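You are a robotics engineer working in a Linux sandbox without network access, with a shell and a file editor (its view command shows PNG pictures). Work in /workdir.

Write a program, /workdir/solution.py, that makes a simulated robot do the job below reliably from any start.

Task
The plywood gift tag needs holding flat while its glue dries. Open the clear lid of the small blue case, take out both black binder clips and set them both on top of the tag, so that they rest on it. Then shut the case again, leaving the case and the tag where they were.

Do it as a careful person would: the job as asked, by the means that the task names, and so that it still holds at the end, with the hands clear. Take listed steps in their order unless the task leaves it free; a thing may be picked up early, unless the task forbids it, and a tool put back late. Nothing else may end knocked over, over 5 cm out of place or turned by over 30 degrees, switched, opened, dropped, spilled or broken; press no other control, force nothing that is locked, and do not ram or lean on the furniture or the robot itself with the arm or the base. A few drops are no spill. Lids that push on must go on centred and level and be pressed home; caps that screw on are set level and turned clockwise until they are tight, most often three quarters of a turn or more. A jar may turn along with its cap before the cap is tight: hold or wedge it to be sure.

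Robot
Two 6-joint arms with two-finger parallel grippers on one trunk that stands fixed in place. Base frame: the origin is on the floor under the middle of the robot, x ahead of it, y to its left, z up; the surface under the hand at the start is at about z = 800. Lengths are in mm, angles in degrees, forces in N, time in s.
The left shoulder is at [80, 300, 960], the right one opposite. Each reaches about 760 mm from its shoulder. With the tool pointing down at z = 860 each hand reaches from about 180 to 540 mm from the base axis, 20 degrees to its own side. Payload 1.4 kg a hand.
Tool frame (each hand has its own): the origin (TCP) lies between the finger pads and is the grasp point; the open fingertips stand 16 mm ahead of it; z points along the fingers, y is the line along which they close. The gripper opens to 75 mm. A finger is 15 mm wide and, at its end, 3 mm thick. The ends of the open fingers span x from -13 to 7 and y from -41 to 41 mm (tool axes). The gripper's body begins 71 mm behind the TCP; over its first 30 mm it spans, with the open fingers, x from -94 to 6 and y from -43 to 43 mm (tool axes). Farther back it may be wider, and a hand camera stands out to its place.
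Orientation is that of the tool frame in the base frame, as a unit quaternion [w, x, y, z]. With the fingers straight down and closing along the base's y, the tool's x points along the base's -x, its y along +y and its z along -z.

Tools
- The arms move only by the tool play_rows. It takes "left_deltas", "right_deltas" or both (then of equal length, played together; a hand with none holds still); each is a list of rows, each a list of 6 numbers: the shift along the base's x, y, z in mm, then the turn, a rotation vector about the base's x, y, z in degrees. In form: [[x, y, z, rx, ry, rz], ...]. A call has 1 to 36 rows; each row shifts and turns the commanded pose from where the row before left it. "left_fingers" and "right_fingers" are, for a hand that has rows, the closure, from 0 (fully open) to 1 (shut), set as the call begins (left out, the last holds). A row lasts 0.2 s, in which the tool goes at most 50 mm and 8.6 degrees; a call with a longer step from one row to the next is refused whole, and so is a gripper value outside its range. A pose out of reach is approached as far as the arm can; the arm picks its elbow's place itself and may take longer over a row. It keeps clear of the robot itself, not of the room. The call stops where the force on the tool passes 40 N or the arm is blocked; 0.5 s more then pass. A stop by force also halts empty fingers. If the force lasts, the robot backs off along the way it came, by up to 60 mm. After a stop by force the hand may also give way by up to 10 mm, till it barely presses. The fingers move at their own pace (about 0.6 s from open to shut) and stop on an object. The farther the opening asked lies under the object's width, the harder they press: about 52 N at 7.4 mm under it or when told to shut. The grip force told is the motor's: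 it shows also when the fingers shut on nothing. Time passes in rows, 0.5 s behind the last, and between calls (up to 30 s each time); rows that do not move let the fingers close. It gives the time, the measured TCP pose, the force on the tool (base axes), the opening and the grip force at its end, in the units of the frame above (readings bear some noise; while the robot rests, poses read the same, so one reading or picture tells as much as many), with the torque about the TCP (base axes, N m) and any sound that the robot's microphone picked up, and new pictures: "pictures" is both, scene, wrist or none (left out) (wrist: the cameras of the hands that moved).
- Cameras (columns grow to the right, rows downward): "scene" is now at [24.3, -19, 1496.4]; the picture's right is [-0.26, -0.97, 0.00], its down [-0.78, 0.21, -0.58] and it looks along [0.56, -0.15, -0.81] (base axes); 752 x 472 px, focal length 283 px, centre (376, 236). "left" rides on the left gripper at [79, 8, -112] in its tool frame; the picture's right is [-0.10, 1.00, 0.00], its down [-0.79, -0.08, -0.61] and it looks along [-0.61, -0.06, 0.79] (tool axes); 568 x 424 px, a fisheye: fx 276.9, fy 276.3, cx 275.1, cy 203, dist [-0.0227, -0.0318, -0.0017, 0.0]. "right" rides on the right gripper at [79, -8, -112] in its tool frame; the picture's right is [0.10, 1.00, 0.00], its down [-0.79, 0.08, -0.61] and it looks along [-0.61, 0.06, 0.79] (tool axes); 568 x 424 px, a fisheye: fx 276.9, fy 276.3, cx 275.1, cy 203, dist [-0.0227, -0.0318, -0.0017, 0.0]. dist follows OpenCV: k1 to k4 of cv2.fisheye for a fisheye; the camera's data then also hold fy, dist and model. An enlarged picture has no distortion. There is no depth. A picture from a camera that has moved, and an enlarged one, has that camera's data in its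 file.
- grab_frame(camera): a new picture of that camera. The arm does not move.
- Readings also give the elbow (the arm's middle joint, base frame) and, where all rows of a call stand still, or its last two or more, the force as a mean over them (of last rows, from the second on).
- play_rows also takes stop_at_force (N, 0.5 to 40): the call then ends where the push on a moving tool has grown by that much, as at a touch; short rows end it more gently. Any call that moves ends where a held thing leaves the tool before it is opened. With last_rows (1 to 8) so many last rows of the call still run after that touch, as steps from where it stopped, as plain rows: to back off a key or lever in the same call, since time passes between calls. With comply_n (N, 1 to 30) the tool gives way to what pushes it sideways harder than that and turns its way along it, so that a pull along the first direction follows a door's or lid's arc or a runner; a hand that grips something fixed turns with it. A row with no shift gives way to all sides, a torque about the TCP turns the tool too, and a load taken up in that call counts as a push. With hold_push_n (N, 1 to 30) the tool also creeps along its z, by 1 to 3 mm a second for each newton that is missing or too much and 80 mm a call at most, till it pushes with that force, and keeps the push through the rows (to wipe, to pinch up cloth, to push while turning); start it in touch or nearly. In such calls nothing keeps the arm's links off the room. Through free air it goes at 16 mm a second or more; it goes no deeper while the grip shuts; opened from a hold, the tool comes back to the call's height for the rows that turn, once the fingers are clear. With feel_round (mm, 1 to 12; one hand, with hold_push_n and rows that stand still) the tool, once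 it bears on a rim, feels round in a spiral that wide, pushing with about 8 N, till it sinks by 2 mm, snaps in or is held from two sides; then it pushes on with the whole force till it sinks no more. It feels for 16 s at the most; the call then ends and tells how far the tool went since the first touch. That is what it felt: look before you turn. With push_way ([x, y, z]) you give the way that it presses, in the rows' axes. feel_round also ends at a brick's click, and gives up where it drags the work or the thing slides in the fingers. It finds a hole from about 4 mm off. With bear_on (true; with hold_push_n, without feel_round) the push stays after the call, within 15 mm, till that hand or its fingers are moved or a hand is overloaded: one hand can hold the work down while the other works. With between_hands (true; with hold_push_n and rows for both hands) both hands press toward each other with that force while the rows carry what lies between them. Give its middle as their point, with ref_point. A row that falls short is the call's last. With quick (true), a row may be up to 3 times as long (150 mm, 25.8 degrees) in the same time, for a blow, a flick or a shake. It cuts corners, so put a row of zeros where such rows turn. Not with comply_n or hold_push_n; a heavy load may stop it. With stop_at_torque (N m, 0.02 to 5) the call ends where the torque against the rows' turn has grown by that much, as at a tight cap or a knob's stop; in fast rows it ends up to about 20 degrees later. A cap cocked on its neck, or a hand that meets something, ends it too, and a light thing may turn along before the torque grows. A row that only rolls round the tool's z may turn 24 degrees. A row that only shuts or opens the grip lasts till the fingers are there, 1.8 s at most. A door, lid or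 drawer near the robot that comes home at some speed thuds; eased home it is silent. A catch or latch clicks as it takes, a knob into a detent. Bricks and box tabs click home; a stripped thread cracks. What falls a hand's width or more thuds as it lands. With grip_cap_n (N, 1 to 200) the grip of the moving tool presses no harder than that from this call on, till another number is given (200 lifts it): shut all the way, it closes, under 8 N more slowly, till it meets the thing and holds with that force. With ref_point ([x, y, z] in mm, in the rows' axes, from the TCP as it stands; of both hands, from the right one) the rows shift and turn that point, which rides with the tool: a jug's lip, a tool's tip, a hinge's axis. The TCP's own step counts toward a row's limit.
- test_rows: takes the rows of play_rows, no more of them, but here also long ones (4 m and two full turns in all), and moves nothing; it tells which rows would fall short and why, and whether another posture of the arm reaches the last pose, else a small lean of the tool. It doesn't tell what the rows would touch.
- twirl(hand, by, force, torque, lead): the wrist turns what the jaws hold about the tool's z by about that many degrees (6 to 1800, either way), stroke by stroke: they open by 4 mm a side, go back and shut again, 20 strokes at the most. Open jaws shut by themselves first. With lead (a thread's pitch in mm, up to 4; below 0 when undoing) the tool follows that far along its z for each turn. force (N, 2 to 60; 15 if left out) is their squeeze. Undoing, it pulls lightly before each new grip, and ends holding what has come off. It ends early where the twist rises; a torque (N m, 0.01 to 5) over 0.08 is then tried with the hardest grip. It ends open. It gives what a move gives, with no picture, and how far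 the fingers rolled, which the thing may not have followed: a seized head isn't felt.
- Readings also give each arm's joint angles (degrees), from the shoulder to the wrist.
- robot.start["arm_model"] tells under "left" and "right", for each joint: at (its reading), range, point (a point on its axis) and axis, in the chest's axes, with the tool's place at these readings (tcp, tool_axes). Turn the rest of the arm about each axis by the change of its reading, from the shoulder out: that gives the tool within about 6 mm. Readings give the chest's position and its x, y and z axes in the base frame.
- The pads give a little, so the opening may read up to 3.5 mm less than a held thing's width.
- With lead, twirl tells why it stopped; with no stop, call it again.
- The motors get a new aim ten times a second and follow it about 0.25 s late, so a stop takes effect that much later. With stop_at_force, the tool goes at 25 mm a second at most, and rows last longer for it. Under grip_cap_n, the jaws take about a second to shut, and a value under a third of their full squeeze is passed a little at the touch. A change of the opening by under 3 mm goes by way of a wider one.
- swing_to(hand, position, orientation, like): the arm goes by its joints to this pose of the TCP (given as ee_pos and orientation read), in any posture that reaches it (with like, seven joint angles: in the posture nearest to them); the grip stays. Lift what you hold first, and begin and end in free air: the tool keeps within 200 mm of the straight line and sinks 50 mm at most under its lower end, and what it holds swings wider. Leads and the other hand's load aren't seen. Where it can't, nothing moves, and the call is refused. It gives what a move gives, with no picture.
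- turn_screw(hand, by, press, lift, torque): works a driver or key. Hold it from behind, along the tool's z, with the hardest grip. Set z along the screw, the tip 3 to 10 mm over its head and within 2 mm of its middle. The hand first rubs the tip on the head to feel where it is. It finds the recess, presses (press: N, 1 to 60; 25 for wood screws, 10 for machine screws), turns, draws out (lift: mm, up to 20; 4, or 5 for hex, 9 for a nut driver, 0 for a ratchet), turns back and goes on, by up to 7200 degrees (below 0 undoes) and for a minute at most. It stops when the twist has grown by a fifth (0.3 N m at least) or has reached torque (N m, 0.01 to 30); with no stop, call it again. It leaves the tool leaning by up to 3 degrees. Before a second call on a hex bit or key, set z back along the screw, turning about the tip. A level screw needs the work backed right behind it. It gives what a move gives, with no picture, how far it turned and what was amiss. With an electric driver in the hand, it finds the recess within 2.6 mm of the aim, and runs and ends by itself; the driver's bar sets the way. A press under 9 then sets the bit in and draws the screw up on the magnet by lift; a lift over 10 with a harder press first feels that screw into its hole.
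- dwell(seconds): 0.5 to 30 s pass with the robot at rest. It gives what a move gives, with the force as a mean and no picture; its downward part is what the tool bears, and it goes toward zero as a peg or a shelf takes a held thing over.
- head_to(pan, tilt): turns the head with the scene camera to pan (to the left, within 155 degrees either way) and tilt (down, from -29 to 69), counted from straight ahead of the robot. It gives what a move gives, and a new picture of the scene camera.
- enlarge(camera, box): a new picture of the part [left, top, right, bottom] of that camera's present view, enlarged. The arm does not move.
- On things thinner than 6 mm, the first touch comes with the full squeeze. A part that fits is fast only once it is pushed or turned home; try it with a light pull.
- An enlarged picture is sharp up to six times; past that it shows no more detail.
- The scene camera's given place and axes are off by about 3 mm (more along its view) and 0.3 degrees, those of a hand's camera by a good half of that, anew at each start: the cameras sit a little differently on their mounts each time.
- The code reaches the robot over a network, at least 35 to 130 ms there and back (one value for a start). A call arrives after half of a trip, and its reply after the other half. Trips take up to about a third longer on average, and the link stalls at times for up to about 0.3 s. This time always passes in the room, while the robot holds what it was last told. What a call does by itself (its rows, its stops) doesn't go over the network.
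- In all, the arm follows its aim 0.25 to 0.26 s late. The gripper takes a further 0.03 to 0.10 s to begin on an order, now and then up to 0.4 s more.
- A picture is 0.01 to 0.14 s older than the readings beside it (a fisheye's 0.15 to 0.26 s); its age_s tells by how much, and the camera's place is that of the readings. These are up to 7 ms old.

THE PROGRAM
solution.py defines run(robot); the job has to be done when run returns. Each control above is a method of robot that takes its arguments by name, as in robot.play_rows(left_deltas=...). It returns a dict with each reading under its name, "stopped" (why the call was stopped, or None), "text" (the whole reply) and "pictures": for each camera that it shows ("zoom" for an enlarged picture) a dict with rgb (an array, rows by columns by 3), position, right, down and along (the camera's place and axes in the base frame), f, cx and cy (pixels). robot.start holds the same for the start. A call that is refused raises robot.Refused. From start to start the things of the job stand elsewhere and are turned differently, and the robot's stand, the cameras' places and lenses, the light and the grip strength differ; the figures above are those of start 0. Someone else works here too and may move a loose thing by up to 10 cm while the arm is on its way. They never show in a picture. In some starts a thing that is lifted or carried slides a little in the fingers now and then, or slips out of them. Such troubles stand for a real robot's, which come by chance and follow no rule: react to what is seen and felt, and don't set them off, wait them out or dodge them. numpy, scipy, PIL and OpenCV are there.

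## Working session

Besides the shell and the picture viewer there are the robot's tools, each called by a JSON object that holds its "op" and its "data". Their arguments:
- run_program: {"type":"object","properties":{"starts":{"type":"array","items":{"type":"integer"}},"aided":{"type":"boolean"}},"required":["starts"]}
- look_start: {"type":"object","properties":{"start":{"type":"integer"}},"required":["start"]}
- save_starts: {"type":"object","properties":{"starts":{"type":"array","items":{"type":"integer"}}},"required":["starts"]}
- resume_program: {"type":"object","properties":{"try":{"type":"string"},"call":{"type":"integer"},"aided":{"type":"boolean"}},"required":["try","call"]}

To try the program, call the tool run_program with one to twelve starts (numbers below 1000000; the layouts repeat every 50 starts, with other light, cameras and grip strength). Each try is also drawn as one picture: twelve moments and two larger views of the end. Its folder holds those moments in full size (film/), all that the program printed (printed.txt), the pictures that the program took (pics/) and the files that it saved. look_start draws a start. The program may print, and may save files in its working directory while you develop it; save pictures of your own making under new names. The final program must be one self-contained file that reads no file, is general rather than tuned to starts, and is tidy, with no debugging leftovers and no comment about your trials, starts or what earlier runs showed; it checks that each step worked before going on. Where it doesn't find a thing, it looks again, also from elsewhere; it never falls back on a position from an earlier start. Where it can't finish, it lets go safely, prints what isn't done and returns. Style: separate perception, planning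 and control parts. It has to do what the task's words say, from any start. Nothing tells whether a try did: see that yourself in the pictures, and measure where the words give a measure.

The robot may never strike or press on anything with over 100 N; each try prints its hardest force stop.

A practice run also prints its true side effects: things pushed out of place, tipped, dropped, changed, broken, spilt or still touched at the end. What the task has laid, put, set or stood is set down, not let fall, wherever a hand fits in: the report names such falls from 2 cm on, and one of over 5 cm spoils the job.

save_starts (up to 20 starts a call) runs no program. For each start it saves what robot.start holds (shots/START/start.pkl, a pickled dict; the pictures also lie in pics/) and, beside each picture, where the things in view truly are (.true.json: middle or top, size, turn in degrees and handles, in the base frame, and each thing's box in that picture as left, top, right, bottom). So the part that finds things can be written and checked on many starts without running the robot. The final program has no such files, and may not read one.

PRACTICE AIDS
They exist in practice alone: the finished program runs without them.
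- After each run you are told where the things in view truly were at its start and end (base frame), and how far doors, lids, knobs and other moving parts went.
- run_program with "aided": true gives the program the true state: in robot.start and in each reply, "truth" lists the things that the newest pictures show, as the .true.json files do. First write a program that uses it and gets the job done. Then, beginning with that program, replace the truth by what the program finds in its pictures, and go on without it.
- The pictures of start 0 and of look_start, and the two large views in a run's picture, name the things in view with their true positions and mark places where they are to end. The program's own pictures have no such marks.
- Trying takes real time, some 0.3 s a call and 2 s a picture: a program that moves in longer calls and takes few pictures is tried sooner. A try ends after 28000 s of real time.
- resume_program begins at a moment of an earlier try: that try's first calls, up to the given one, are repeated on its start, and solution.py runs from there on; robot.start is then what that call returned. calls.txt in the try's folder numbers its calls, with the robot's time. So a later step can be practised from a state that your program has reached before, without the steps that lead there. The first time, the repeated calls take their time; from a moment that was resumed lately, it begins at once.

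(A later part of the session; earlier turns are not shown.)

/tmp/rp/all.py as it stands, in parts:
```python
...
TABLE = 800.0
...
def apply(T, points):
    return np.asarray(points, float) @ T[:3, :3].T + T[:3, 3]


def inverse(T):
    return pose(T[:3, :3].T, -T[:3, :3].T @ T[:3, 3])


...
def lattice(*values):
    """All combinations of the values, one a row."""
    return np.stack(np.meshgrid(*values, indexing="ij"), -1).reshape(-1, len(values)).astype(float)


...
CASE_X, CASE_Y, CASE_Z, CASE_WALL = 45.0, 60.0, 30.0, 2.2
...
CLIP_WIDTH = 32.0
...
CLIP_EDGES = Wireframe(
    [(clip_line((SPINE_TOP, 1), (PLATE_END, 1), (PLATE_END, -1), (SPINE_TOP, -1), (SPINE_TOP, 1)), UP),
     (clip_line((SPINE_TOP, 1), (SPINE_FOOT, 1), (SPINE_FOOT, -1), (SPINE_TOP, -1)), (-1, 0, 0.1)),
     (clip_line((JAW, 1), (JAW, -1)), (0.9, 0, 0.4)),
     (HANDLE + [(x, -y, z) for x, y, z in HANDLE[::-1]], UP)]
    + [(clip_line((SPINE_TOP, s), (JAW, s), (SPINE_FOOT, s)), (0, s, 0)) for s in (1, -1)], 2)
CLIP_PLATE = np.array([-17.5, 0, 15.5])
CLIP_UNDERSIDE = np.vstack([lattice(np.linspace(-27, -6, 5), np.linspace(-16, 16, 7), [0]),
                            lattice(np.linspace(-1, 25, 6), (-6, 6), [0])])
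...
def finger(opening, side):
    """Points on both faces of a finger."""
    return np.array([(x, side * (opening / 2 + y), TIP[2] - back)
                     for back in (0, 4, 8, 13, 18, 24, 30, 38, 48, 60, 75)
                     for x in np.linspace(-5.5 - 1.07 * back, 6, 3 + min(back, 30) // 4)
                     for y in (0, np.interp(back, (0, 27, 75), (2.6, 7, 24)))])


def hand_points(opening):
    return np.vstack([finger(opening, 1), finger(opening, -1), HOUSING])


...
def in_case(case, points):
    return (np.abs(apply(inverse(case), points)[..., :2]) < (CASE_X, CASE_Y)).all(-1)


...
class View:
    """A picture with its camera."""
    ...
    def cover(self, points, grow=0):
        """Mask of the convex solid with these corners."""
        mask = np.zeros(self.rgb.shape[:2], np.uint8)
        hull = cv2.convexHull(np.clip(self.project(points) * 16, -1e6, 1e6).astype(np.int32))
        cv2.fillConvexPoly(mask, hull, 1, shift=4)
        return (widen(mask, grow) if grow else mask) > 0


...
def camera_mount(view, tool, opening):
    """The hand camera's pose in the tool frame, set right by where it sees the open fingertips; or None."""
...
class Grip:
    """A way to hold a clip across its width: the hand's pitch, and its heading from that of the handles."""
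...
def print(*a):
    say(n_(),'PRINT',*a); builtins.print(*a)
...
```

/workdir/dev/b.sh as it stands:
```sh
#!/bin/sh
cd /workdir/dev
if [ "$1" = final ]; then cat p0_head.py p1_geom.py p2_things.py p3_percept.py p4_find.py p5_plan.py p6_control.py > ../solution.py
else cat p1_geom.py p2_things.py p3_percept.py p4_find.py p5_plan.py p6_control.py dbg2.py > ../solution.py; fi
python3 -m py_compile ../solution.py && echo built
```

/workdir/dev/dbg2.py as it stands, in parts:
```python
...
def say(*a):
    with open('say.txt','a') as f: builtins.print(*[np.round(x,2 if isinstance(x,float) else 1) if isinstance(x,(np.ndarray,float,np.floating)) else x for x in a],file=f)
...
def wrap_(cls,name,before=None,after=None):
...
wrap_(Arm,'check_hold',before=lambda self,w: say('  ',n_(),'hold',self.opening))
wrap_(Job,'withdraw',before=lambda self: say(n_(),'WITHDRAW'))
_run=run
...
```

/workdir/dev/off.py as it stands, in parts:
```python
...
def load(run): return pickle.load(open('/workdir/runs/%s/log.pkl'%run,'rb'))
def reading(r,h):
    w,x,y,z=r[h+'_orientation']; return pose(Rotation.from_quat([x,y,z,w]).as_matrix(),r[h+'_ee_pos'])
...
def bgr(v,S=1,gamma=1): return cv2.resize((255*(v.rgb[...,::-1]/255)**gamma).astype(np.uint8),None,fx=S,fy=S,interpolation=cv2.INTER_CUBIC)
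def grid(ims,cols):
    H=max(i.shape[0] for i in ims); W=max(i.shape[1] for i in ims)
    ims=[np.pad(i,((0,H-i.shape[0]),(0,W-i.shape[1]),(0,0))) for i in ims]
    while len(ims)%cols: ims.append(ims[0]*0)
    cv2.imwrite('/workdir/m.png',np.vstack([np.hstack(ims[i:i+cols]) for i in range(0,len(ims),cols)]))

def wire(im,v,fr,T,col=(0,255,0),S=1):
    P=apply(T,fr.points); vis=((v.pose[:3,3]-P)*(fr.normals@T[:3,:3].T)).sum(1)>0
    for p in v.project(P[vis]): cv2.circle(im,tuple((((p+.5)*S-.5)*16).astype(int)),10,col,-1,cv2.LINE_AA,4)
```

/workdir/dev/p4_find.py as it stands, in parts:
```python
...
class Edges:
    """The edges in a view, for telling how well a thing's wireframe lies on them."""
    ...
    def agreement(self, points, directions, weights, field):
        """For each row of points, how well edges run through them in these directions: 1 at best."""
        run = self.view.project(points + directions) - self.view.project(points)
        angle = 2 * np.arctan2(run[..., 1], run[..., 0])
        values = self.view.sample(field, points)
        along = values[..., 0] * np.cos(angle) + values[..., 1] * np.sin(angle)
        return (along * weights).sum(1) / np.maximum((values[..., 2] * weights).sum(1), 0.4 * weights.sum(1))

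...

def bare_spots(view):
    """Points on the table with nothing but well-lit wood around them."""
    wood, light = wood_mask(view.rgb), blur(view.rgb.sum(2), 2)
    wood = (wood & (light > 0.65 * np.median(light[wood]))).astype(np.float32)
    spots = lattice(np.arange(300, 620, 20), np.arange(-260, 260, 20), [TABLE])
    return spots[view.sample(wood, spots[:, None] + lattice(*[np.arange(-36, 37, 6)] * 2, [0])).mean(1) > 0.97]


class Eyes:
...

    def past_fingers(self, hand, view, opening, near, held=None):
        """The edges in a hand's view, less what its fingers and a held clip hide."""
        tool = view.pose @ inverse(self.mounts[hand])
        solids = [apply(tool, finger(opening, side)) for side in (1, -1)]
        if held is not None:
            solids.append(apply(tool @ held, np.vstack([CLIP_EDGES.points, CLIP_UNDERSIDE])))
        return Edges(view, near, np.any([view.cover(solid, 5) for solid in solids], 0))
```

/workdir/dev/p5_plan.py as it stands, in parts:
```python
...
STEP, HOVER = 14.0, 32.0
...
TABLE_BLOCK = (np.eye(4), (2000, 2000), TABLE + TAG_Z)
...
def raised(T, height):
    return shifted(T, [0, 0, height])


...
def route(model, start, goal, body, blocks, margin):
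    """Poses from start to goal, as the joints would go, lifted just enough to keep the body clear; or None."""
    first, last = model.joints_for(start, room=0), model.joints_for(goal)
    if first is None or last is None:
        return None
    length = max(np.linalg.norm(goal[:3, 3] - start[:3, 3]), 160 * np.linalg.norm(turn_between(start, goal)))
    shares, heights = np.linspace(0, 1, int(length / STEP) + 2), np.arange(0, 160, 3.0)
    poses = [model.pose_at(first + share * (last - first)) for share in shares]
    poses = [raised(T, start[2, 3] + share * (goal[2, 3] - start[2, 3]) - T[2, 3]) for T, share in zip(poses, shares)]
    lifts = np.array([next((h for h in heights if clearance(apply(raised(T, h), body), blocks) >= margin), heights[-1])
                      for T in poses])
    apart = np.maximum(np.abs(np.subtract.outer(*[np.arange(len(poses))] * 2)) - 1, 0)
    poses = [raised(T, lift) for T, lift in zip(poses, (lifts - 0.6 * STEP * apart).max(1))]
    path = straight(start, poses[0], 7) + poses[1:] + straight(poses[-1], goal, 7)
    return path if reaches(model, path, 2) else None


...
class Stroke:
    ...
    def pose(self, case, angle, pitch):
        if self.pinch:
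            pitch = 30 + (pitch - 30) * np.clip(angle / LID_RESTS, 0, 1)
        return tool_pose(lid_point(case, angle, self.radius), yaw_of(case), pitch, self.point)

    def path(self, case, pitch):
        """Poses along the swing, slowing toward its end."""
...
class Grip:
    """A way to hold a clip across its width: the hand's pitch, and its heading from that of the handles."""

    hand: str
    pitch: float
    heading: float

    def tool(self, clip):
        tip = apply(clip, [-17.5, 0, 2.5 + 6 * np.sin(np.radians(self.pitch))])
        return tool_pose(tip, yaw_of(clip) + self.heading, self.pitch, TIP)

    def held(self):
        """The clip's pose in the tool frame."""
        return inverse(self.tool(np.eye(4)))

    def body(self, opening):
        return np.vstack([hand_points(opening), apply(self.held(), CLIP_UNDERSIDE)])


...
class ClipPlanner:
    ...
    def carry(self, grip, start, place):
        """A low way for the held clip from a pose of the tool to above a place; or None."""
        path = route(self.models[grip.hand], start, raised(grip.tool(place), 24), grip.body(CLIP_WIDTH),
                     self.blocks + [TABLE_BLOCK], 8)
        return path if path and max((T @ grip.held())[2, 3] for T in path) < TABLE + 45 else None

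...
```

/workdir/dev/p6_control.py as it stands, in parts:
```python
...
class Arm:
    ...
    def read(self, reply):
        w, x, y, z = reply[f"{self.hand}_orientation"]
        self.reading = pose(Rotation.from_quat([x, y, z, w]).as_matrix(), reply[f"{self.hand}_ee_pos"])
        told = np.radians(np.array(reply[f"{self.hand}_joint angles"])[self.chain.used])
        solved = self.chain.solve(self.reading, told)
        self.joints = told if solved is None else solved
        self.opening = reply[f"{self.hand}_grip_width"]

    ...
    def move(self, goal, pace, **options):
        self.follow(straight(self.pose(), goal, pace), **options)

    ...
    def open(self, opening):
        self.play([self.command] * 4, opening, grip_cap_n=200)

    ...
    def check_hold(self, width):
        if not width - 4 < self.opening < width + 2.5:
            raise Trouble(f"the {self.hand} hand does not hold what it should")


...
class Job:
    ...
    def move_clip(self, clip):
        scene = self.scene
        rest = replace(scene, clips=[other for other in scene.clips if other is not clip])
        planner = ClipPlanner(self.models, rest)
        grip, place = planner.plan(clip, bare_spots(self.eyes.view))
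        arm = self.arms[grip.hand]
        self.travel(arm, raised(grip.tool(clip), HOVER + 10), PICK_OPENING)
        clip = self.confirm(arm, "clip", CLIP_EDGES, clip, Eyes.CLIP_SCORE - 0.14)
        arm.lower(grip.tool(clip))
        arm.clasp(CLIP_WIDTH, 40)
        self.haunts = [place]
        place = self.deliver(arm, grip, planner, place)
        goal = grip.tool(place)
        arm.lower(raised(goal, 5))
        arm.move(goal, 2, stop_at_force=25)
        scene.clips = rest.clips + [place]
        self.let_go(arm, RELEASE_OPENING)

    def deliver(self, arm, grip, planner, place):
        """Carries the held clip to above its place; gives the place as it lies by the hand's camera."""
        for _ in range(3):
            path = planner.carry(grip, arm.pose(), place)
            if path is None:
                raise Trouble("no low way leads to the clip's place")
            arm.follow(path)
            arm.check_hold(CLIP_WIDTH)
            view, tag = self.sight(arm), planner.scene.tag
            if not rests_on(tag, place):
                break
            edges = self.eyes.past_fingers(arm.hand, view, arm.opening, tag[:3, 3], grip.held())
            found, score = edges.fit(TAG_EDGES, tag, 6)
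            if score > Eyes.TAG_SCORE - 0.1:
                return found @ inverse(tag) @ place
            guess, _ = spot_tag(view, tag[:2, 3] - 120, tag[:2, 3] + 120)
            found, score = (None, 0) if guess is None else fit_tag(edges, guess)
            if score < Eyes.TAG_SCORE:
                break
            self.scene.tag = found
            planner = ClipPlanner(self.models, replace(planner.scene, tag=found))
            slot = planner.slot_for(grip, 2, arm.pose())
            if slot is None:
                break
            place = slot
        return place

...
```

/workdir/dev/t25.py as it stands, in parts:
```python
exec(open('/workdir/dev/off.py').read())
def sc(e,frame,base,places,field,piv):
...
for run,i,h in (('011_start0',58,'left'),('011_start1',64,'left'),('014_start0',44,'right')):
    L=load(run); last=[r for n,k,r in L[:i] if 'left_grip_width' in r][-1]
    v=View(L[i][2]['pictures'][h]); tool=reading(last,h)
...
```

View /workdir/m.png

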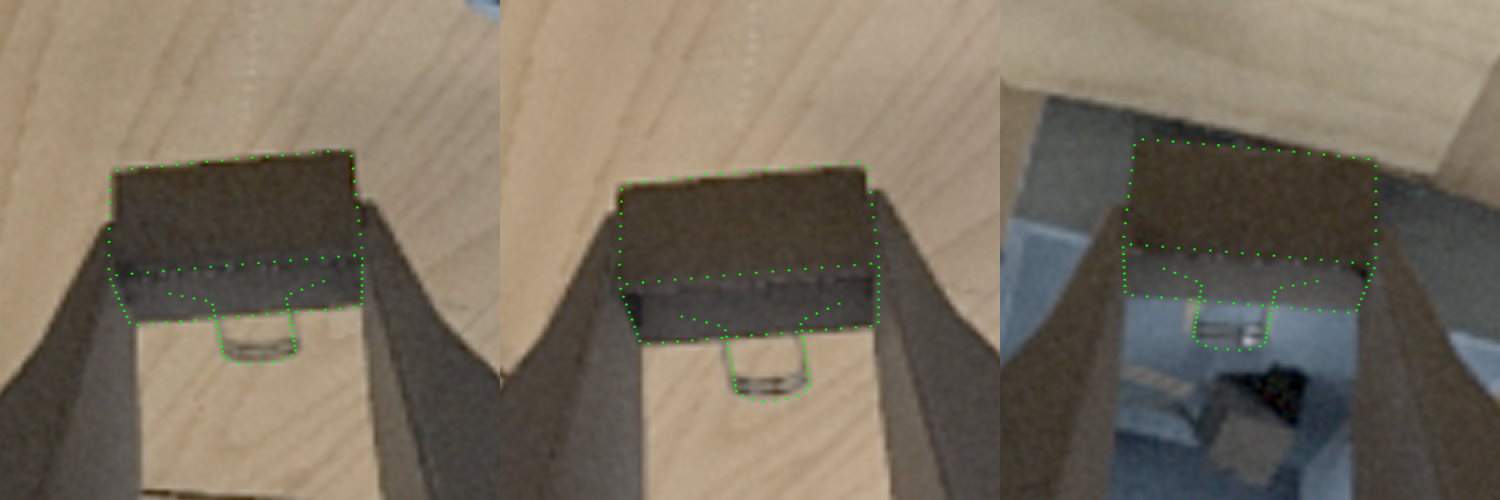

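```bash
cd /workdir; python3 - <<'EOF'
def sub(f,a,b):
    s=open('dev/'+f).read(); assert s.count(a)==1,(f,a,s.count(a)); open('dev/'+f,'w').write(s.replace(a,b))
sub('p4_find.py','''def bare_spots(view):''','''def held_sag(edges, clip):
    """How much lower than the given pose a held clip hangs, having slid and tipped in the fingers; and the score."""
    frame, middle = CLIP_EDGES, CLIP_PLATE * [1, 1, 0.5]
    facing = ((edges.view.pose[:3, 3] - apply(clip, frame.points)) * (frame.normals @ clip[:3, :3].T)).sum(1) > 0
    best = np.zeros(4)
    for field, slides in ((edges.coarse, lattice(range(-2, 3), (-1, 0, 1), range(-13, 3), range(-4, 18, 2))),
                          (edges.fine, lattice(*[np.arange(-1, 1.1, 0.5)] * 3, range(-2, 3)))):
        slides = best + slides
        R = Rotation.from_euler("y", slides[:, 3:], degrees=True).as_matrix().transpose(0, 2, 1)
        points = apply(clip, (frame.points - middle) @ R + middle + slides[:, None, :3])
        scores = edges.agreement(points, frame.directions @ R @ clip[:3, :3].T, np.tile(facing, (len(R), 1)), field)
        best, tipped = slides[scores.argmax()], R[scores.argmax()]
    return max(0.0, -((CLIP_UNDERSIDE - middle) @ tipped + middle + best[:3])[:, 2].min()), scores.max()


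def bare_spots(view):''')
sub('p4_find.py','''    def past_fingers(self,''','''    def sag(self, hand, tool, opening, held):
        """How far the clip in a hand hangs below its given pose in the tool frame; None if it is not made out."""
        view = View(self.robot.enlarge(camera=hand, box=[205, 110, 345, 240])["pictures"]["zoom"])
        view.pose = pose(tool[:3, :3].T @ view.pose[:3, :3], self.mounts[hand][:3, 3])
        fingers = view.cover(finger(opening, 1)) | view.cover(finger(opening, -1))
        sag, score = held_sag(Edges(view, held[:3, 3], fingers), held)
        return sag if score > 0.25 else None

    def past_fingers(self,''')
sub('p5_plan.py','''np.abs(np.subtract.outer(*[np.arange(len(poses))] * 2)) - 1, 0)''','''np.abs(np.subtract.outer(*[np.arange(len(poses))] * 2)) - 3, 0)''')
sub('p5_plan.py','''(lifts - 0.6 * STEP * apart)''','''(lifts - 0.5 * STEP * apart)''')
sub('p5_plan.py','''    """A way to hold a clip across its width: the hand's pitch, and its heading from that of the handles."""

    hand: str
    pitch: float
    heading: float

    def tool(self, clip):
        tip = apply(clip, [-17.5, 0, 2.5 + 6 * np.sin(np.radians(self.pitch))])''','''    """A hold across a clip's width: the hand's pitch, its heading from the handles', and how far the clip has slid."""

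    hand: str
    pitch: float
    heading: float
    sag: float = 0.0

    def tool(self, clip):
        tip = apply(clip, [-17.5, 0, 2.5 + 6 * np.sin(np.radians(self.pitch)) + self.sag])''')
sub('p5_plan.py','''    def body(self, opening):
        return np.vstack([hand_points(opening), apply(self.held(), CLIP_UNDERSIDE)])
''','''    def body(self):
        """Points of the hand and of the clip in it, with room for the clip to slide."""
        return np.vstack([hand_points(CLIP_WIDTH), apply(self.held(), CLIP_UNDERSIDE - [0, 0, 7])])
''')
sub('p5_plan.py','''raised(grip.tool(place), 24), grip.body(CLIP_WIDTH),
                     self.blocks + [TABLE_BLOCK], 8)
        return path if path and max((T @ grip.held())[2, 3] for T in path) < TABLE + 45 else None''','''raised(grip.tool(place), 24), grip.body(),
                     self.blocks + [TABLE_BLOCK], 8)
        return path if path and max((T @ grip.held())[2, 3] for T in path[3:] or path) < TABLE + 52 else None''')
sub('p5_plan.py','np.arange(0, 160, 3.0)','np.arange(0, 160, 2.0)')
sub('p6_control.py','''        self.haunts = [place]
        place = self.deliver(arm, grip, planner, place)
''','''        self.haunts = [place]
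        arm.move(raised(grip.tool(clip), TABLE + CASE_Z + 14 - clip[2, 3] if in_case(scene.case, clip[:3, 3]) else 24), 7)
        grip, place = self.deliver(arm, self.watch(arm, grip), planner, place)
''')
sub('p6_control.py','''    def deliver(self, arm, grip, planner, place):
        """Carries the held clip to above its place; gives the place as it lies by the hand's camera."""''','''    def watch(self, arm, grip):
        """The grip as it is now, for a clip may slide in the fingers."""
        arm.check_hold(CLIP_WIDTH)
        sag = self.eyes.sag(arm.hand, arm.reading, arm.opening, replace(grip, sag=0).held())
        return grip if sag is None else replace(grip, sag=sag)

    def deliver(self, arm, grip, planner, place):
        """Carries the held clip to above its place; gives the grip, and the place by the hand's camera."""''')
sub('p6_control.py','''            arm.check_hold(CLIP_WIDTH)
            view, tag''','''            grip = self.watch(arm, grip)
            view, tag''')
sub('p6_control.py','return found @ inverse(tag) @ place','return grip, found @ inverse(tag) @ place')
sub('p6_control.py','''            place = slot
        return place''','''            place = slot
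        return grip, place''')
sub('dbg2.py',"wrap_(Job,'withdraw'","wrap_(None,'held_sag',after=lambda r,t,*a: say('     sag %.1f score %.2f'%r,'%.1fs'%t))\nwrap_(Job,'withdraw'")
EOF
dev/b.sh
```

```text
built
```

{"op": "run_program", "data": {"starts": [0], "aided": true}}

```text
start 0: the program ran to its end; ended at 320 s after 145 calls; force stops 0; side effects: none; picture: runs/015_start0/film.png
truly, at the start (base frame, mm): clip case lid middle [434.0, 100.0, 831.0], turned to -0.0 degrees (shut 0.0, open 120.0); binder clip middle [435.0, 125.0, 811.0], turned -85.0 degrees; plywood gift tag middle [443.0, -176.0, 801.0], turned -169.0 degrees; binder clip middle [435.0, 75.0, 811.0], turned -85.0 degrees; clip case middle [435.0, 100.0, 815.0], turned -90.0 degrees; grey ink pad lid middle [579.0, -472.0, 820.0], turned 2.0 degrees; grey ink pad middle [579.0, -472.0, 814.0], turned 2.0 degrees; embosser crank middle [657.0, 325.0, 870.0], turned to 0.0 degrees (shut 0.0, open 360.0); stamps drawer middle [498.0, 365.0, 618.0], slid to 0.0 (shut 0.0, open 340.0); masking tape strip middle [692.0, -324.0, 813.0], turned -90.0 degrees; card panel middle [717.0, -216.0, 810.0], its own corners [[646.0, -163.0, 810.0], [648.0, -272.0, 810.0], [789.0, -269.0, 810.0], [787.0, -160.0, 810.0]], 100% lying open; scrap paper sheet middle [748.0, -238.0, 809.0], its own corners [[639.0, -156.0, 809.0], [640.0, -321.0, 809.0], [857.0, -320.0, 809.0], [856.0, -154.0, 809.0]], 100% lying open; stamping press middle [748.0, -240.0, 812.0], turned -90.0 degrees; background stamp middle [720.0, -463.0, 817.0], turned -89.0 degrees; glass craft mat middle [758.0, -294.0, 802.0], turned -90.0 degrees; stamping press lid middle [749.0, -446.0, 812.0],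 turned to 181.0 degrees (shut 0.0, open 181.0)
truly, at the end (base frame, mm): clip case lid middle [440.0, 99.0, 831.0], turned to -0.0 degrees (shut 0.0, open 120.0); binder clip middle [471.0, -174.0, 811.0], turned -147.0 degrees; plywood gift tag middle [443.0, -176.0, 801.0], turned -169.0 degrees; binder clip middle [420.0, -178.0, 811.0], turned 11.0 degrees; grey ink pad lid middle [579.0, -472.0, 820.0], turned 2.0 degrees; grey ink pad middle [579.0, -472.0, 814.0], turned 2.0 degrees; embosser crank middle [657.0, 325.0, 870.0], turned to 0.0 degrees (shut 0.0, open 360.0); clip case middle [441.0, 99.0, 815.0], turned -88.0 degrees; stamps drawer middle [498.0, 365.0, 618.0], slid to 0.0 (shut 0.0, open 340.0); masking tape strip middle [692.0, -324.0, 813.0], turned -90.0 degrees; background stamp middle [720.0, -463.0, 817.0], turned -89.0 degrees; card panel middle [717.0, -216.0, 810.0], its own corners [[646.0, -163.0, 810.0], [648.0, -272.0, 810.0], [789.0, -269.0, 810.0], [787.0, -160.0, 810.0]], 100% lying open; stamping press lid middle [749.0, -446.0, 812.0], turned to 181.0 degrees (shut 0.0, open 181.0); inks drawer middle [498.0, 365.0, 514.0], slid to 0.0 (shut 0.0, open 340.0); foam pad middle [749.0, -455.0, 807.0], its own corners [[636.0, -377.0, 807.0], [644.0, -543.0, 806.0], [862.0, -532.0, 807.0], [854.0, -367.0, 807.0]], 100% lying open; glass craft mat middle [758.0, -294.0, 802.0], turned -90.0 degrees
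truly, parts that move: clip case lid turns from 0 (shut) to 120 (open) degrees: -0 at the start, -0 to 107.6 on the way, -0 at the end; embosser crank turns from 0 (shut) to 360 (open) degrees: 0 at the start, 0 to 0 on the way, 0 at the end; stamps drawer slides from 0 (shut) to 340 (open) mm: 0 at the start, 0 to 0 on the way, 0 at the end; stamping press lid turns from 0 (shut) to 181 (open) degrees: 181 at the start, 181 to 181 on the way, 181 at the end; inks drawer slides from 0 (shut) to 340 (open) mm: 0 at the start, 0 to 0 on the way, 0 at the end; embossing folder leaf turns from 0 (shut) to 112 (open) degrees: -0 at the start, -0 to -0 on the way, -0 at the end; embosser platform slides from 0 (shut) to 252 (open) mm: 0 at the start, 0 to 0 on the way, 0 at the end
Trying again: no low way leads to the clip's place
Trying again: no low way leads to the clip's place
```

```bash
cd /workdir; cat runs/015_start0/say.txt | tail -n +36 | grep -v "find_clips\|fit_tag" | cut -c1-200
```

```text
   #34 t60 follow left 18 to [ 491.2   99.5  915.7 -179.1] miss [ 0.7 -0.1  0.1] rot [-0.  -0.1  0. ] F [-3.9  0.6 -1.2] w 47.8
   #36 t63 follow left 6 to [ 490.7   99.7  947.6 -179.1] miss [ 0.4 -1.1  2.6] rot [-0.1 -0.3 -0.1] F [-0.4  0.2 -1.6] w 47.8
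   #37 t69 follow left 28 to [ 360.  380.  900. -180.] miss [0.8 0.9 1.4] rot [ 0.2 -0.3 -0.1] F [-2.3 -1.5  0.3] w 47.8
#38 t69 examine 0.6s case [440.1  98.6 800.    0.6] lid 108.8 tag [ 445.9 -178.9  800.    11. ] clips ['[439.1 122.1 802.    6.9]', '[441.2  73.  802.    8. ]']
#38 t69 plan 0.3s Grip(hand='right', pitch=20, heading=0, sag=0.0) room 1.4 to [ 421.2 -177.6  803.   101. ] slack 7.0 bare 79
   #39 t78 follow right 35 to [ 418.5   69.8  863.6 -172. ] miss [ 1.6  1.2 -0.9] rot [ 0.2 -0.5 -0.2] F [-5.7 -8.8 -1.6] w 41.0
     locate n=255 shift [ 1.4  0.2 -4.2] [-0.9 -0.   0.1]
     hand fit clip [441.2  73.  802.    8. ] -> [442.2  71.7 802.    5.6] 0.46
   #41 t81 follow right 9 to [ 419.3   69.5  821.6 -174.4] miss [ 0.5 -0.9 -2. ] rot [-0.1 -0.  -0.2] F [ 0.6 -0.4  1.8] w 41.0
   #44 t84 settled miss [ 0.1 -0.9  1. ]
   #45 t87 hold 31.3
   #46 t89 follow right 8 to [ 419.3   69.5  863.6 -174.4] miss [0.2 1.4 4.1] rot [ 0.2 -0.4  0.3] F [-1.7 -2.  -2.3] w 31.0
   #46 t89 hold 31.0
     sag 3.4 score 0.47 0.1s
#47 t89 PRINT Trying again: no low way leads to the clip's place
#47 t89 WITHDRAW
   #49 t93 follow right 6 to [ 419.4   68.2  891.9 -174.7] miss [ 0.1 -0.3  3.3] rot [-0.1 -0.2  0.2] F [-4.7 -5.4 -1.7] w 40.9
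   #50 t101 follow right 35 to [ 360. -380.  900. -180.] miss [ 0.7 -0.1  0.4] rot [-0.2  0.  -0. ] F [ 3.  -0.2  0.1] w 40.9
#51 t101 examine 0.6s case [440.2  99.  800.    0.6] lid 109.2 tag [ 445.9 -178.9  800.    11.2] clips ['[439.6 122.3 802.    5.6]', '[442.   71.1 802.    4.7]']
#51 t101 plan 0.3s Grip(hand='right', pitch=20, heading=0, sag=0.0) room 0.8 to [ 421.2 -177.7  803.   101.2] slack 7.0 bare 92
   #52 t109 follow right 35 to [ 419.1   69.3  863.6 -175.3] miss [1.7 0.4 0.9] rot [-0.  -0.4  0. ] F [-4.8 -6.1 -1. ] w 40.9
     locate n=239 shift [0.2 0.2 0.3] [-0.1  0.1 -0. ]
     hand fit clip [442.   71.1 802.    4.7] -> [443.   70.6 802.    3.8] 0.55
   #54 t112 follow right 10 to [ 420.1   69.1  821.6 -176.2] miss [-1.3 -1.3 -0.4] rot [-0.3  0.1 -0.2] F [2.1 3.  1.7] w 40.9
   #58 t117 settled miss [-1.1 -0.3  0.8]
   #59 t120 hold 31.3
   #60 t122 follow right 8 to [ 420.1   69.1  863.6 -176.2] miss [1.8 0.5 5.8] rot [ 0.3 -0.5  0.1] F [ 0.4  0.1 -2.6] w 31.3
   #60 t122 hold 31.3
     sag 0.0 score 0.45 0.1s
#61 t122 PRINT Trying again: no low way leads to the clip's place
#61 t122 WITHDRAW
   #63 t126 follow right 6 to [ 419.2   70.4  895.2 -176.3] miss [1.2 1.  6. ] rot [ 0.2 -0.3  0. ] F [-7.9 -9.4 -3. ] w 41.3
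   #64 t133 follow right 35 to [ 360. -380.  900. -180.] miss [-1.8 -0.2  0.5] rot [ 0.2  0.8 -0.1] F [ 4.  -0.6 -0.2] w 41.3
#65 t133 examine 0.6s case [440.3  99.6 800.    0.3] lid 109.5 tag [ 445.9 -178.9  800.    11.2] clips ['[446.9  70.3 802.    4.1]', '[439.4 122.5 802.    6.2]']
#65 t133 plan 0.3s Grip(hand='right', pitch=20, heading=0, sag=0.0) room -0.6 to [ 421.2 -177.7  803.   101.2] slack 7.0 bare 92
   #66 t142 follow right 35 to [ 424.    68.7  863.6 -175.9] miss [ 1.   1.3 -0.8] rot [-0.   0.   0.1] F [-1.5 -1.8  0.1] w 41.3
     locate n=236 shift [-0.3  0.1 -0.3] [-0.1 -0.1 -0.1]
     hand fit clip [446.9  70.3 802.    4.1] -> [447.2  69.5 802.    2.1] 0.66
   #68 t145 follow right 10 to [ 424.3   68.7  821.6 -177.9] miss [-0.7 -1.2 -0.9] rot [-0.2  0.1 -0.3] F [-1.2 -0.4  1.1] w 41.3
   #72 t150 settled miss [-0.6 -0.6  0.2]
   #73 t153 hold 31.2
   #74 t155 follow right 8 to [ 424.3   68.7  863.6 -177.9] miss [-0.2 -1.5 -0.7] rot [-0.2  0.1 -0.1] F [ 7.8  7.3 -0.1] w 31.4
   #74 t155 hold 31.4
     sag 0.0 score 0.47 0.1s
   #76 t160 follow right 24 to [ 425.7 -200.2  846.6  -78.8] miss [0.2 0.9 1.7] rot [0.4 0.1 0.2] F [ 3.9  1.5 -0.4] w 31.2
   #76 t160 hold 31.2
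     sag 0.0 score 0.49 0.1s
     locate n=191 shift [-0.3  0.4  1.1] [ 0.7 -0.6  0.3]
     hand fit tag [ 445.9 -178.9  800.    11.2] -> [ 445.7 -178.9  800.    11.2] 0.89
   #79 t163 follow right 5 to [ 425.5 -200.2  827.6  -78.8] miss [0.3 1.  0.1] rot [-0.   0.  -0.2] F [-2.8 -0.1  1.1] w 31.2
   #79 t163 settled miss [0.3 1.  0.1]
   #80 t164 follow right 3 to [ 425.5 -200.2  822.6  -78.8] miss [ 0.3 -0.3  1.4] rot [ 0.2  0.1 -0.1] F [-0.2 -0.2  1.5] w 31.2
   #82 t168 follow right 6 to [ 425.1 -199.8  853.1  -78.7] miss [0.3 0.2 0.5] rot [-0.1 -0.1 -0. ] F [ 0.3 -0.1 -1.7] w 38.2
   #83 t173 follow right 23 to [ 360. -380.  900.  180.] miss [1.7 0.  0.1] rot [ 0.  -0.3  0.1] F [-0.7 -0.2 -1.2] w 38.2
#84 t173 examine 0.7s case [439.9  98.3 800.    0.7] lid 110.0 tag [ 445.7 -178.7  800.    11. ] clips ['[ 421.2 -179.1  803.   101.5]', '[438.9 121.3 802.    6.7]']
#84 t173 plan 10.7s Grip(hand='left', pitch=20, heading=0, sag=0.0) room 6.4 to [440. -20. 800.   0.] slack -144.6 bare 71
   #85 t190 follow left 22 to [ 416.1  118.6  863.6 -173.3] miss [-0.   0.2  0.2] rot [ 0.  -0.2 -0.2] F [ 2.  -1.3  1.4] w 40.8
     locate n=221 shift [1.3 1.  0.7] [0.1 0.2 0.3]
     hand fit clip [438.9 121.3 802.    6.7] -> [440.4 120.8 802.    5.8] 0.45
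   #87 t194 follow left 10 to [ 417.6  118.5  821.6 -174.2] miss [-0.5  1.2 -2.6] rot [0.2 0.3 0. ] F [0.2 0.2 1.7] w 40.8
   #91 t198 settled miss [ 0.7 -1.2  1.4]
   #92 t201 hold 31.2
   #93 t203 follow left 8 to [ 417.6  118.5  863.6 -174.2] miss [ 0.9 -0.3  2.4] rot [-0.5 -0.3  0.2] F [ 0.6  0.1 -1.7] w 31.2
   #93 t203 hold 31.2
     sag 0.0 score 0.52 0.1s
   #95 t207 follow left 15 to [417.  -20.  843.6 180. ] miss [-1.4  0.2 -0.9] rot [ 0.   0.2 -0.2] F [-0.5  0.8  1. ] w 31.2
   #95 t207 hold 31.2
     sag 0.5 score 0.51 0.1s
     locate n=241 shift [ 1.5  0.1 -0.7] [-0.1 -0.2  0. ]
   #98 t210 follow left 5 to [417.  -20.  825.1 180. ] miss [ 0.9  0.1 -0.1] rot [ 0.3 -0.  -0.1] F [1.7 0.2 0.6] w 31.2
   #98 t210 settled miss [ 0.9  0.1 -0.1]
   #99 t211 follow left 3 to [ 417.   -20.   820.1 -180. ] miss [0.3 0.7 0.4] rot [-0.  -0.  -0.2] F [ 2.1 -0.1 -0.1] w 31.2
   #101 t214 follow left 6 to [ 417.2  -20.6  851.5 -179.8] miss [ 0.4 -0.2  2.4] rot [-0.1  0.  -0.2] F [ 0.   0.4 -1.2] w 38.2
   #102 t222 follow left 34 to [ 360.  380.  900. -180.] miss [-0.2  0.5 -1.5] rot [-0.2  0.1 -0.1] F [ 4.9  0.4 -0.5] w 38.2
#103 t222 examine 0.7s case [439.9  98.2 800.    0.7] lid 110.2 tag [ 445.7 -178.7  800.    11. ] clips ['[439.1 -21.1 800.    0.4]', '[ 421.1 -179.2  803.   101.4]']
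#103 t222 plan 0.2s Grip(hand='right', pitch=20, heading=0, sag=0.0) room 28.9 to [ 473.3 -179.5  803.   -59. ] slack 7.5 bare 50
   #104 t230 follow right 29 to [ 416.1  -21.2  861.6 -179.6] miss [-0.9  0.1 -0.4] rot [ 0.  -0.1  0. ] F [-4.1 -4.1 -0.7] w 41.2
     locate n=234 shift [ 0.  -0.9  0. ] [-0.2  0.4 -0.2]
     hand fit clip [439.1 -21.1 800.    0.4] -> [439.6 -21.8 800.   -0.9] 0.72
   #106 t233 follow right 10 to [416.6 -21.4 819.6 179.1] miss [-0.5 -0.4 -0.8] rot [-0.1 -0.  -0.3] F [ 0.3 -0.7  1.4] w 41.2
   #106 t233 settled miss [-0.5 -0.4 -0.8]
   #107 t236 hold 31.0
   #108 t237 follow right 5 to [416.6 -21.4 843.6 179.1] miss [0.3 0.5 2.5] rot [ 0.1 -0.3 -0.1] F [ 0.6 -0.5 -2.5] w 31.0
   #108 t237 hold 31.0
     sag 1.0 score 0.54 0.1s
   #110 t241 follow right 14 to [ 461.5 -159.8  847.6  121. ] miss [ 0.6 -1.3  2.7] rot [ 0.1 -0.2 -0.2] F [ 3.5  2.2 -0.6] w 31.0
   #110 t241 hold 31.0
     sag 0.2 score 0.52 0.1s
     locate n=165 shift [0.1 3.  1.3] [ 0.4 -0.1  0.2]
     hand fit tag [ 445.7 -178.7  800.    11. ] -> [ 445.9 -178.7  800.    11.6] 0.72
   #113 t244 follow right 5 to [ 461.5 -159.6  827.8  121.6] miss [-1.2 -0.6  0.5] rot [-0.2  0.2 -0. ] F [-0.9 -0.4  2.2] w 31.0
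   #113 t244 settled miss [-1.2 -0.6  0.5]
   #114 t245 follow right 3 to [ 461.5 -159.6  822.8  121.6] miss [-0.4 -0.1 -0.4] rot [-0.1  0.1 -0. ] F [0.5 0.4 1.2] w 31.0
   #116 t248 follow right 6 to [ 461.8 -159.8  853.6  121.7] miss [-0.5  0.4  2.2] rot [ 0.1 -0.3 -0.1] F [-0.5  0.6 -3.4] w 37.9
   #117 t253 follow right 20 to [ 360. -380.  900.  180.] miss [-0.5  0.8 -0.1] rot [-0.1 -0.  -0.3] F [ 3.5 -0.4  0.7] w 37.9
#118 t253 examine 0.7s case [439.9  98.3 800.    0.7] lid 110.2 tag [ 445.5 -178.7  800.    11. ] clips ['[ 421.2 -179.1  803.   101.1]', '[ 473.7 -178.4  803.   -56.9]']
#118 t253 stroke ('left', 20) 122 -> 72 
   #119 t259 follow left 23 to [ 369.9   97.5  883.9 -179.3] miss [ 0.5  1.9 -3. ] rot [ 0.1  0.  -0.2] F [ 2.1 -1.5  0.8] w 48.2
     locate n=214 shift [-0.5  0.3 -0.3] [-0.1 -0.1 -0.1]
     hand fit case [439.9  98.3 800.    0.7] -> [440.1  98.5 800.    0.9] 0.69
   #121 t264 follow left 19 to [ 539.6  100.   943.9 -179.1] miss [-0.4 -1.2  1.3] rot [-0.3 -0.4 -0. ] F [ 5.4 -2.5  1.4] w 48.2
     locate n=158 shift [-3.4  0.3 -0.8] [-0.   0.1 -0.2]
   #123 t267 follow left 8 to [ 539.6  100.   911.9 -179.1] miss [ 0.5 -1.2  2.5] rot [-0.2 -0.7  0.1] F [ 7.8 -3.9  2.2] w 48.2
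   #124 t268 settled miss [-0.8 -0.3  0.6]
   #125 t272 follow left 20 to [ 463.    98.8  921.5 -179.1] miss [-1.5 -0.8  0.7] rot [-0.2  0.1 -0. ] F [ 5.2 -2.1  1.2] w 48.2
   #127 t276 follow left 6 to [ 464.4   99.6  952.8 -179.1] miss [0.9 0.5 3.1] rot [-0.  -0.1  0. ] F [-3.   1.6 -1.7] w 48.2
   #128 t282 follow left 27 to [ 360.  380.  900. -180.] miss [-0.7 -0.9 -0.3] rot [-0.1  0.3 -0.1] F [1.8 0.  0.4] w 48.2
#129 t282 examine 0.7s case [439.9  98.2 800.    0.7] lid 72.5 tag [ 445.7 -178.7  800.    11. ] clips ['[ 473.7 -178.3  803.   -56.6]', '[ 421.6 -179.   803.   100.2]']
#129 t282 stroke ('left', 30) 72 -> 0 pinch
   #130 t288 follow left 23 to [ 369.9   97.4  883.9 -179.3] miss [-0.1 -0.8 -1.3] rot [ 0.1 -0.   0.1] F [ 3.2 -1.7 -0.1] w 48.2
     locate n=211 shift [1.7 0.5 1.3] [0.1 0.1 0.2]
     hand fit case [439.9  98.2 800.    0.7] -> [439.9  98.2 800.    0.8] 0.67
   #132 t291 follow left 11 to [ 449.8   98.4  968.7 -179.2] miss [-1.  -1.8  0.9] rot [ 0.2 -0.1 -0. ] F [-4.2  2.3 -2.5] w 48.2
     locate n=122 shift [-2.1 -1.1  0.3] [-0.1 -0.1 -0.2]
   #134 t294 follow left 8 to [ 449.8   98.4  936.7 -179.2] miss [-0.4  0.1 -0.6] rot [-0.1  0.2  0.3] F [0.4 1.1 2.1] w 48.2
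   #134 t294 settled miss [-0.4  0.1 -0.6]
   #135 t297 hold 31.7
   #137 t306 follow left 40 to [ 380.2   97.4  842.7 -179.2] miss [-2.3  0.2 -2.7] rot [ 0.2  0.8 -0.2] F [0.5 0.3 3.3] w 31.8
   #141 t311 settled miss [-2.5  1.3 -2.2]
   #143 t314 follow left 6 to [ 382.    95.9  875.1 -179.1] miss [ 0.7 -0.6  2.1] rot [-0.3 -0.1 -0.1] F [ 0.   0.9 -2.1] w 47.8
   #144 t320 follow left 23 to [360. 380. 900. 180.] miss [ 0.8  0.9 -0.8] rot [ 0.2 -0.1  0.1] F [-3.7 -1.7 -1.6] w 47.8
#145 t320 examine 0.7s case [442.8  97.6 800.    1.8] lid 0.0 tag [ 445.5 -178.7  800.    11. ] clips ['[ 421.2 -179.1  803.   101.1]', '[ 473.7 -178.4  803.   -56.9]']
#145 t320 END
```

```bash
cd /workdir; cat > dev/t26.py <<'EOF'
exec(open('/workdir/dev/off.py').read())
run=sys.argv[1]
L=load(run); ims=[]; last=L[0][2]; mounts={}
for i,(n,k,r) in enumerate(L):
    if 'left_grip_width' in r: last=r
    if n=='enlarge' and k['camera']!='scene':
        h=k['camera']; v=View(r['pictures']['zoom']); tool=reading(last,h)
        if h not in mounts: mounts[h]=camera_mount(v,tool,75); continue
        v.pose=pose(tool[:3,:3].T@v.pose[:3,:3],mounts[h][:3,3])
        im=bgr(v,1,0.6); wire(im,v,CLIP_EDGES,Grip(h,20,0).held()); cv2.putText(im,'#%d %s'%(i,h),(5,25),0,0.9,(0,255,0),2); ims.append(cv2.resize(im,None,fx=.7,fy=.7,interpolation=cv2.INTER_AREA))
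print(ims[0].shape); grid(ims,4)
EOF
python3 dev/t26.py 015_start0
```

```text
(398, 398, 3)
```

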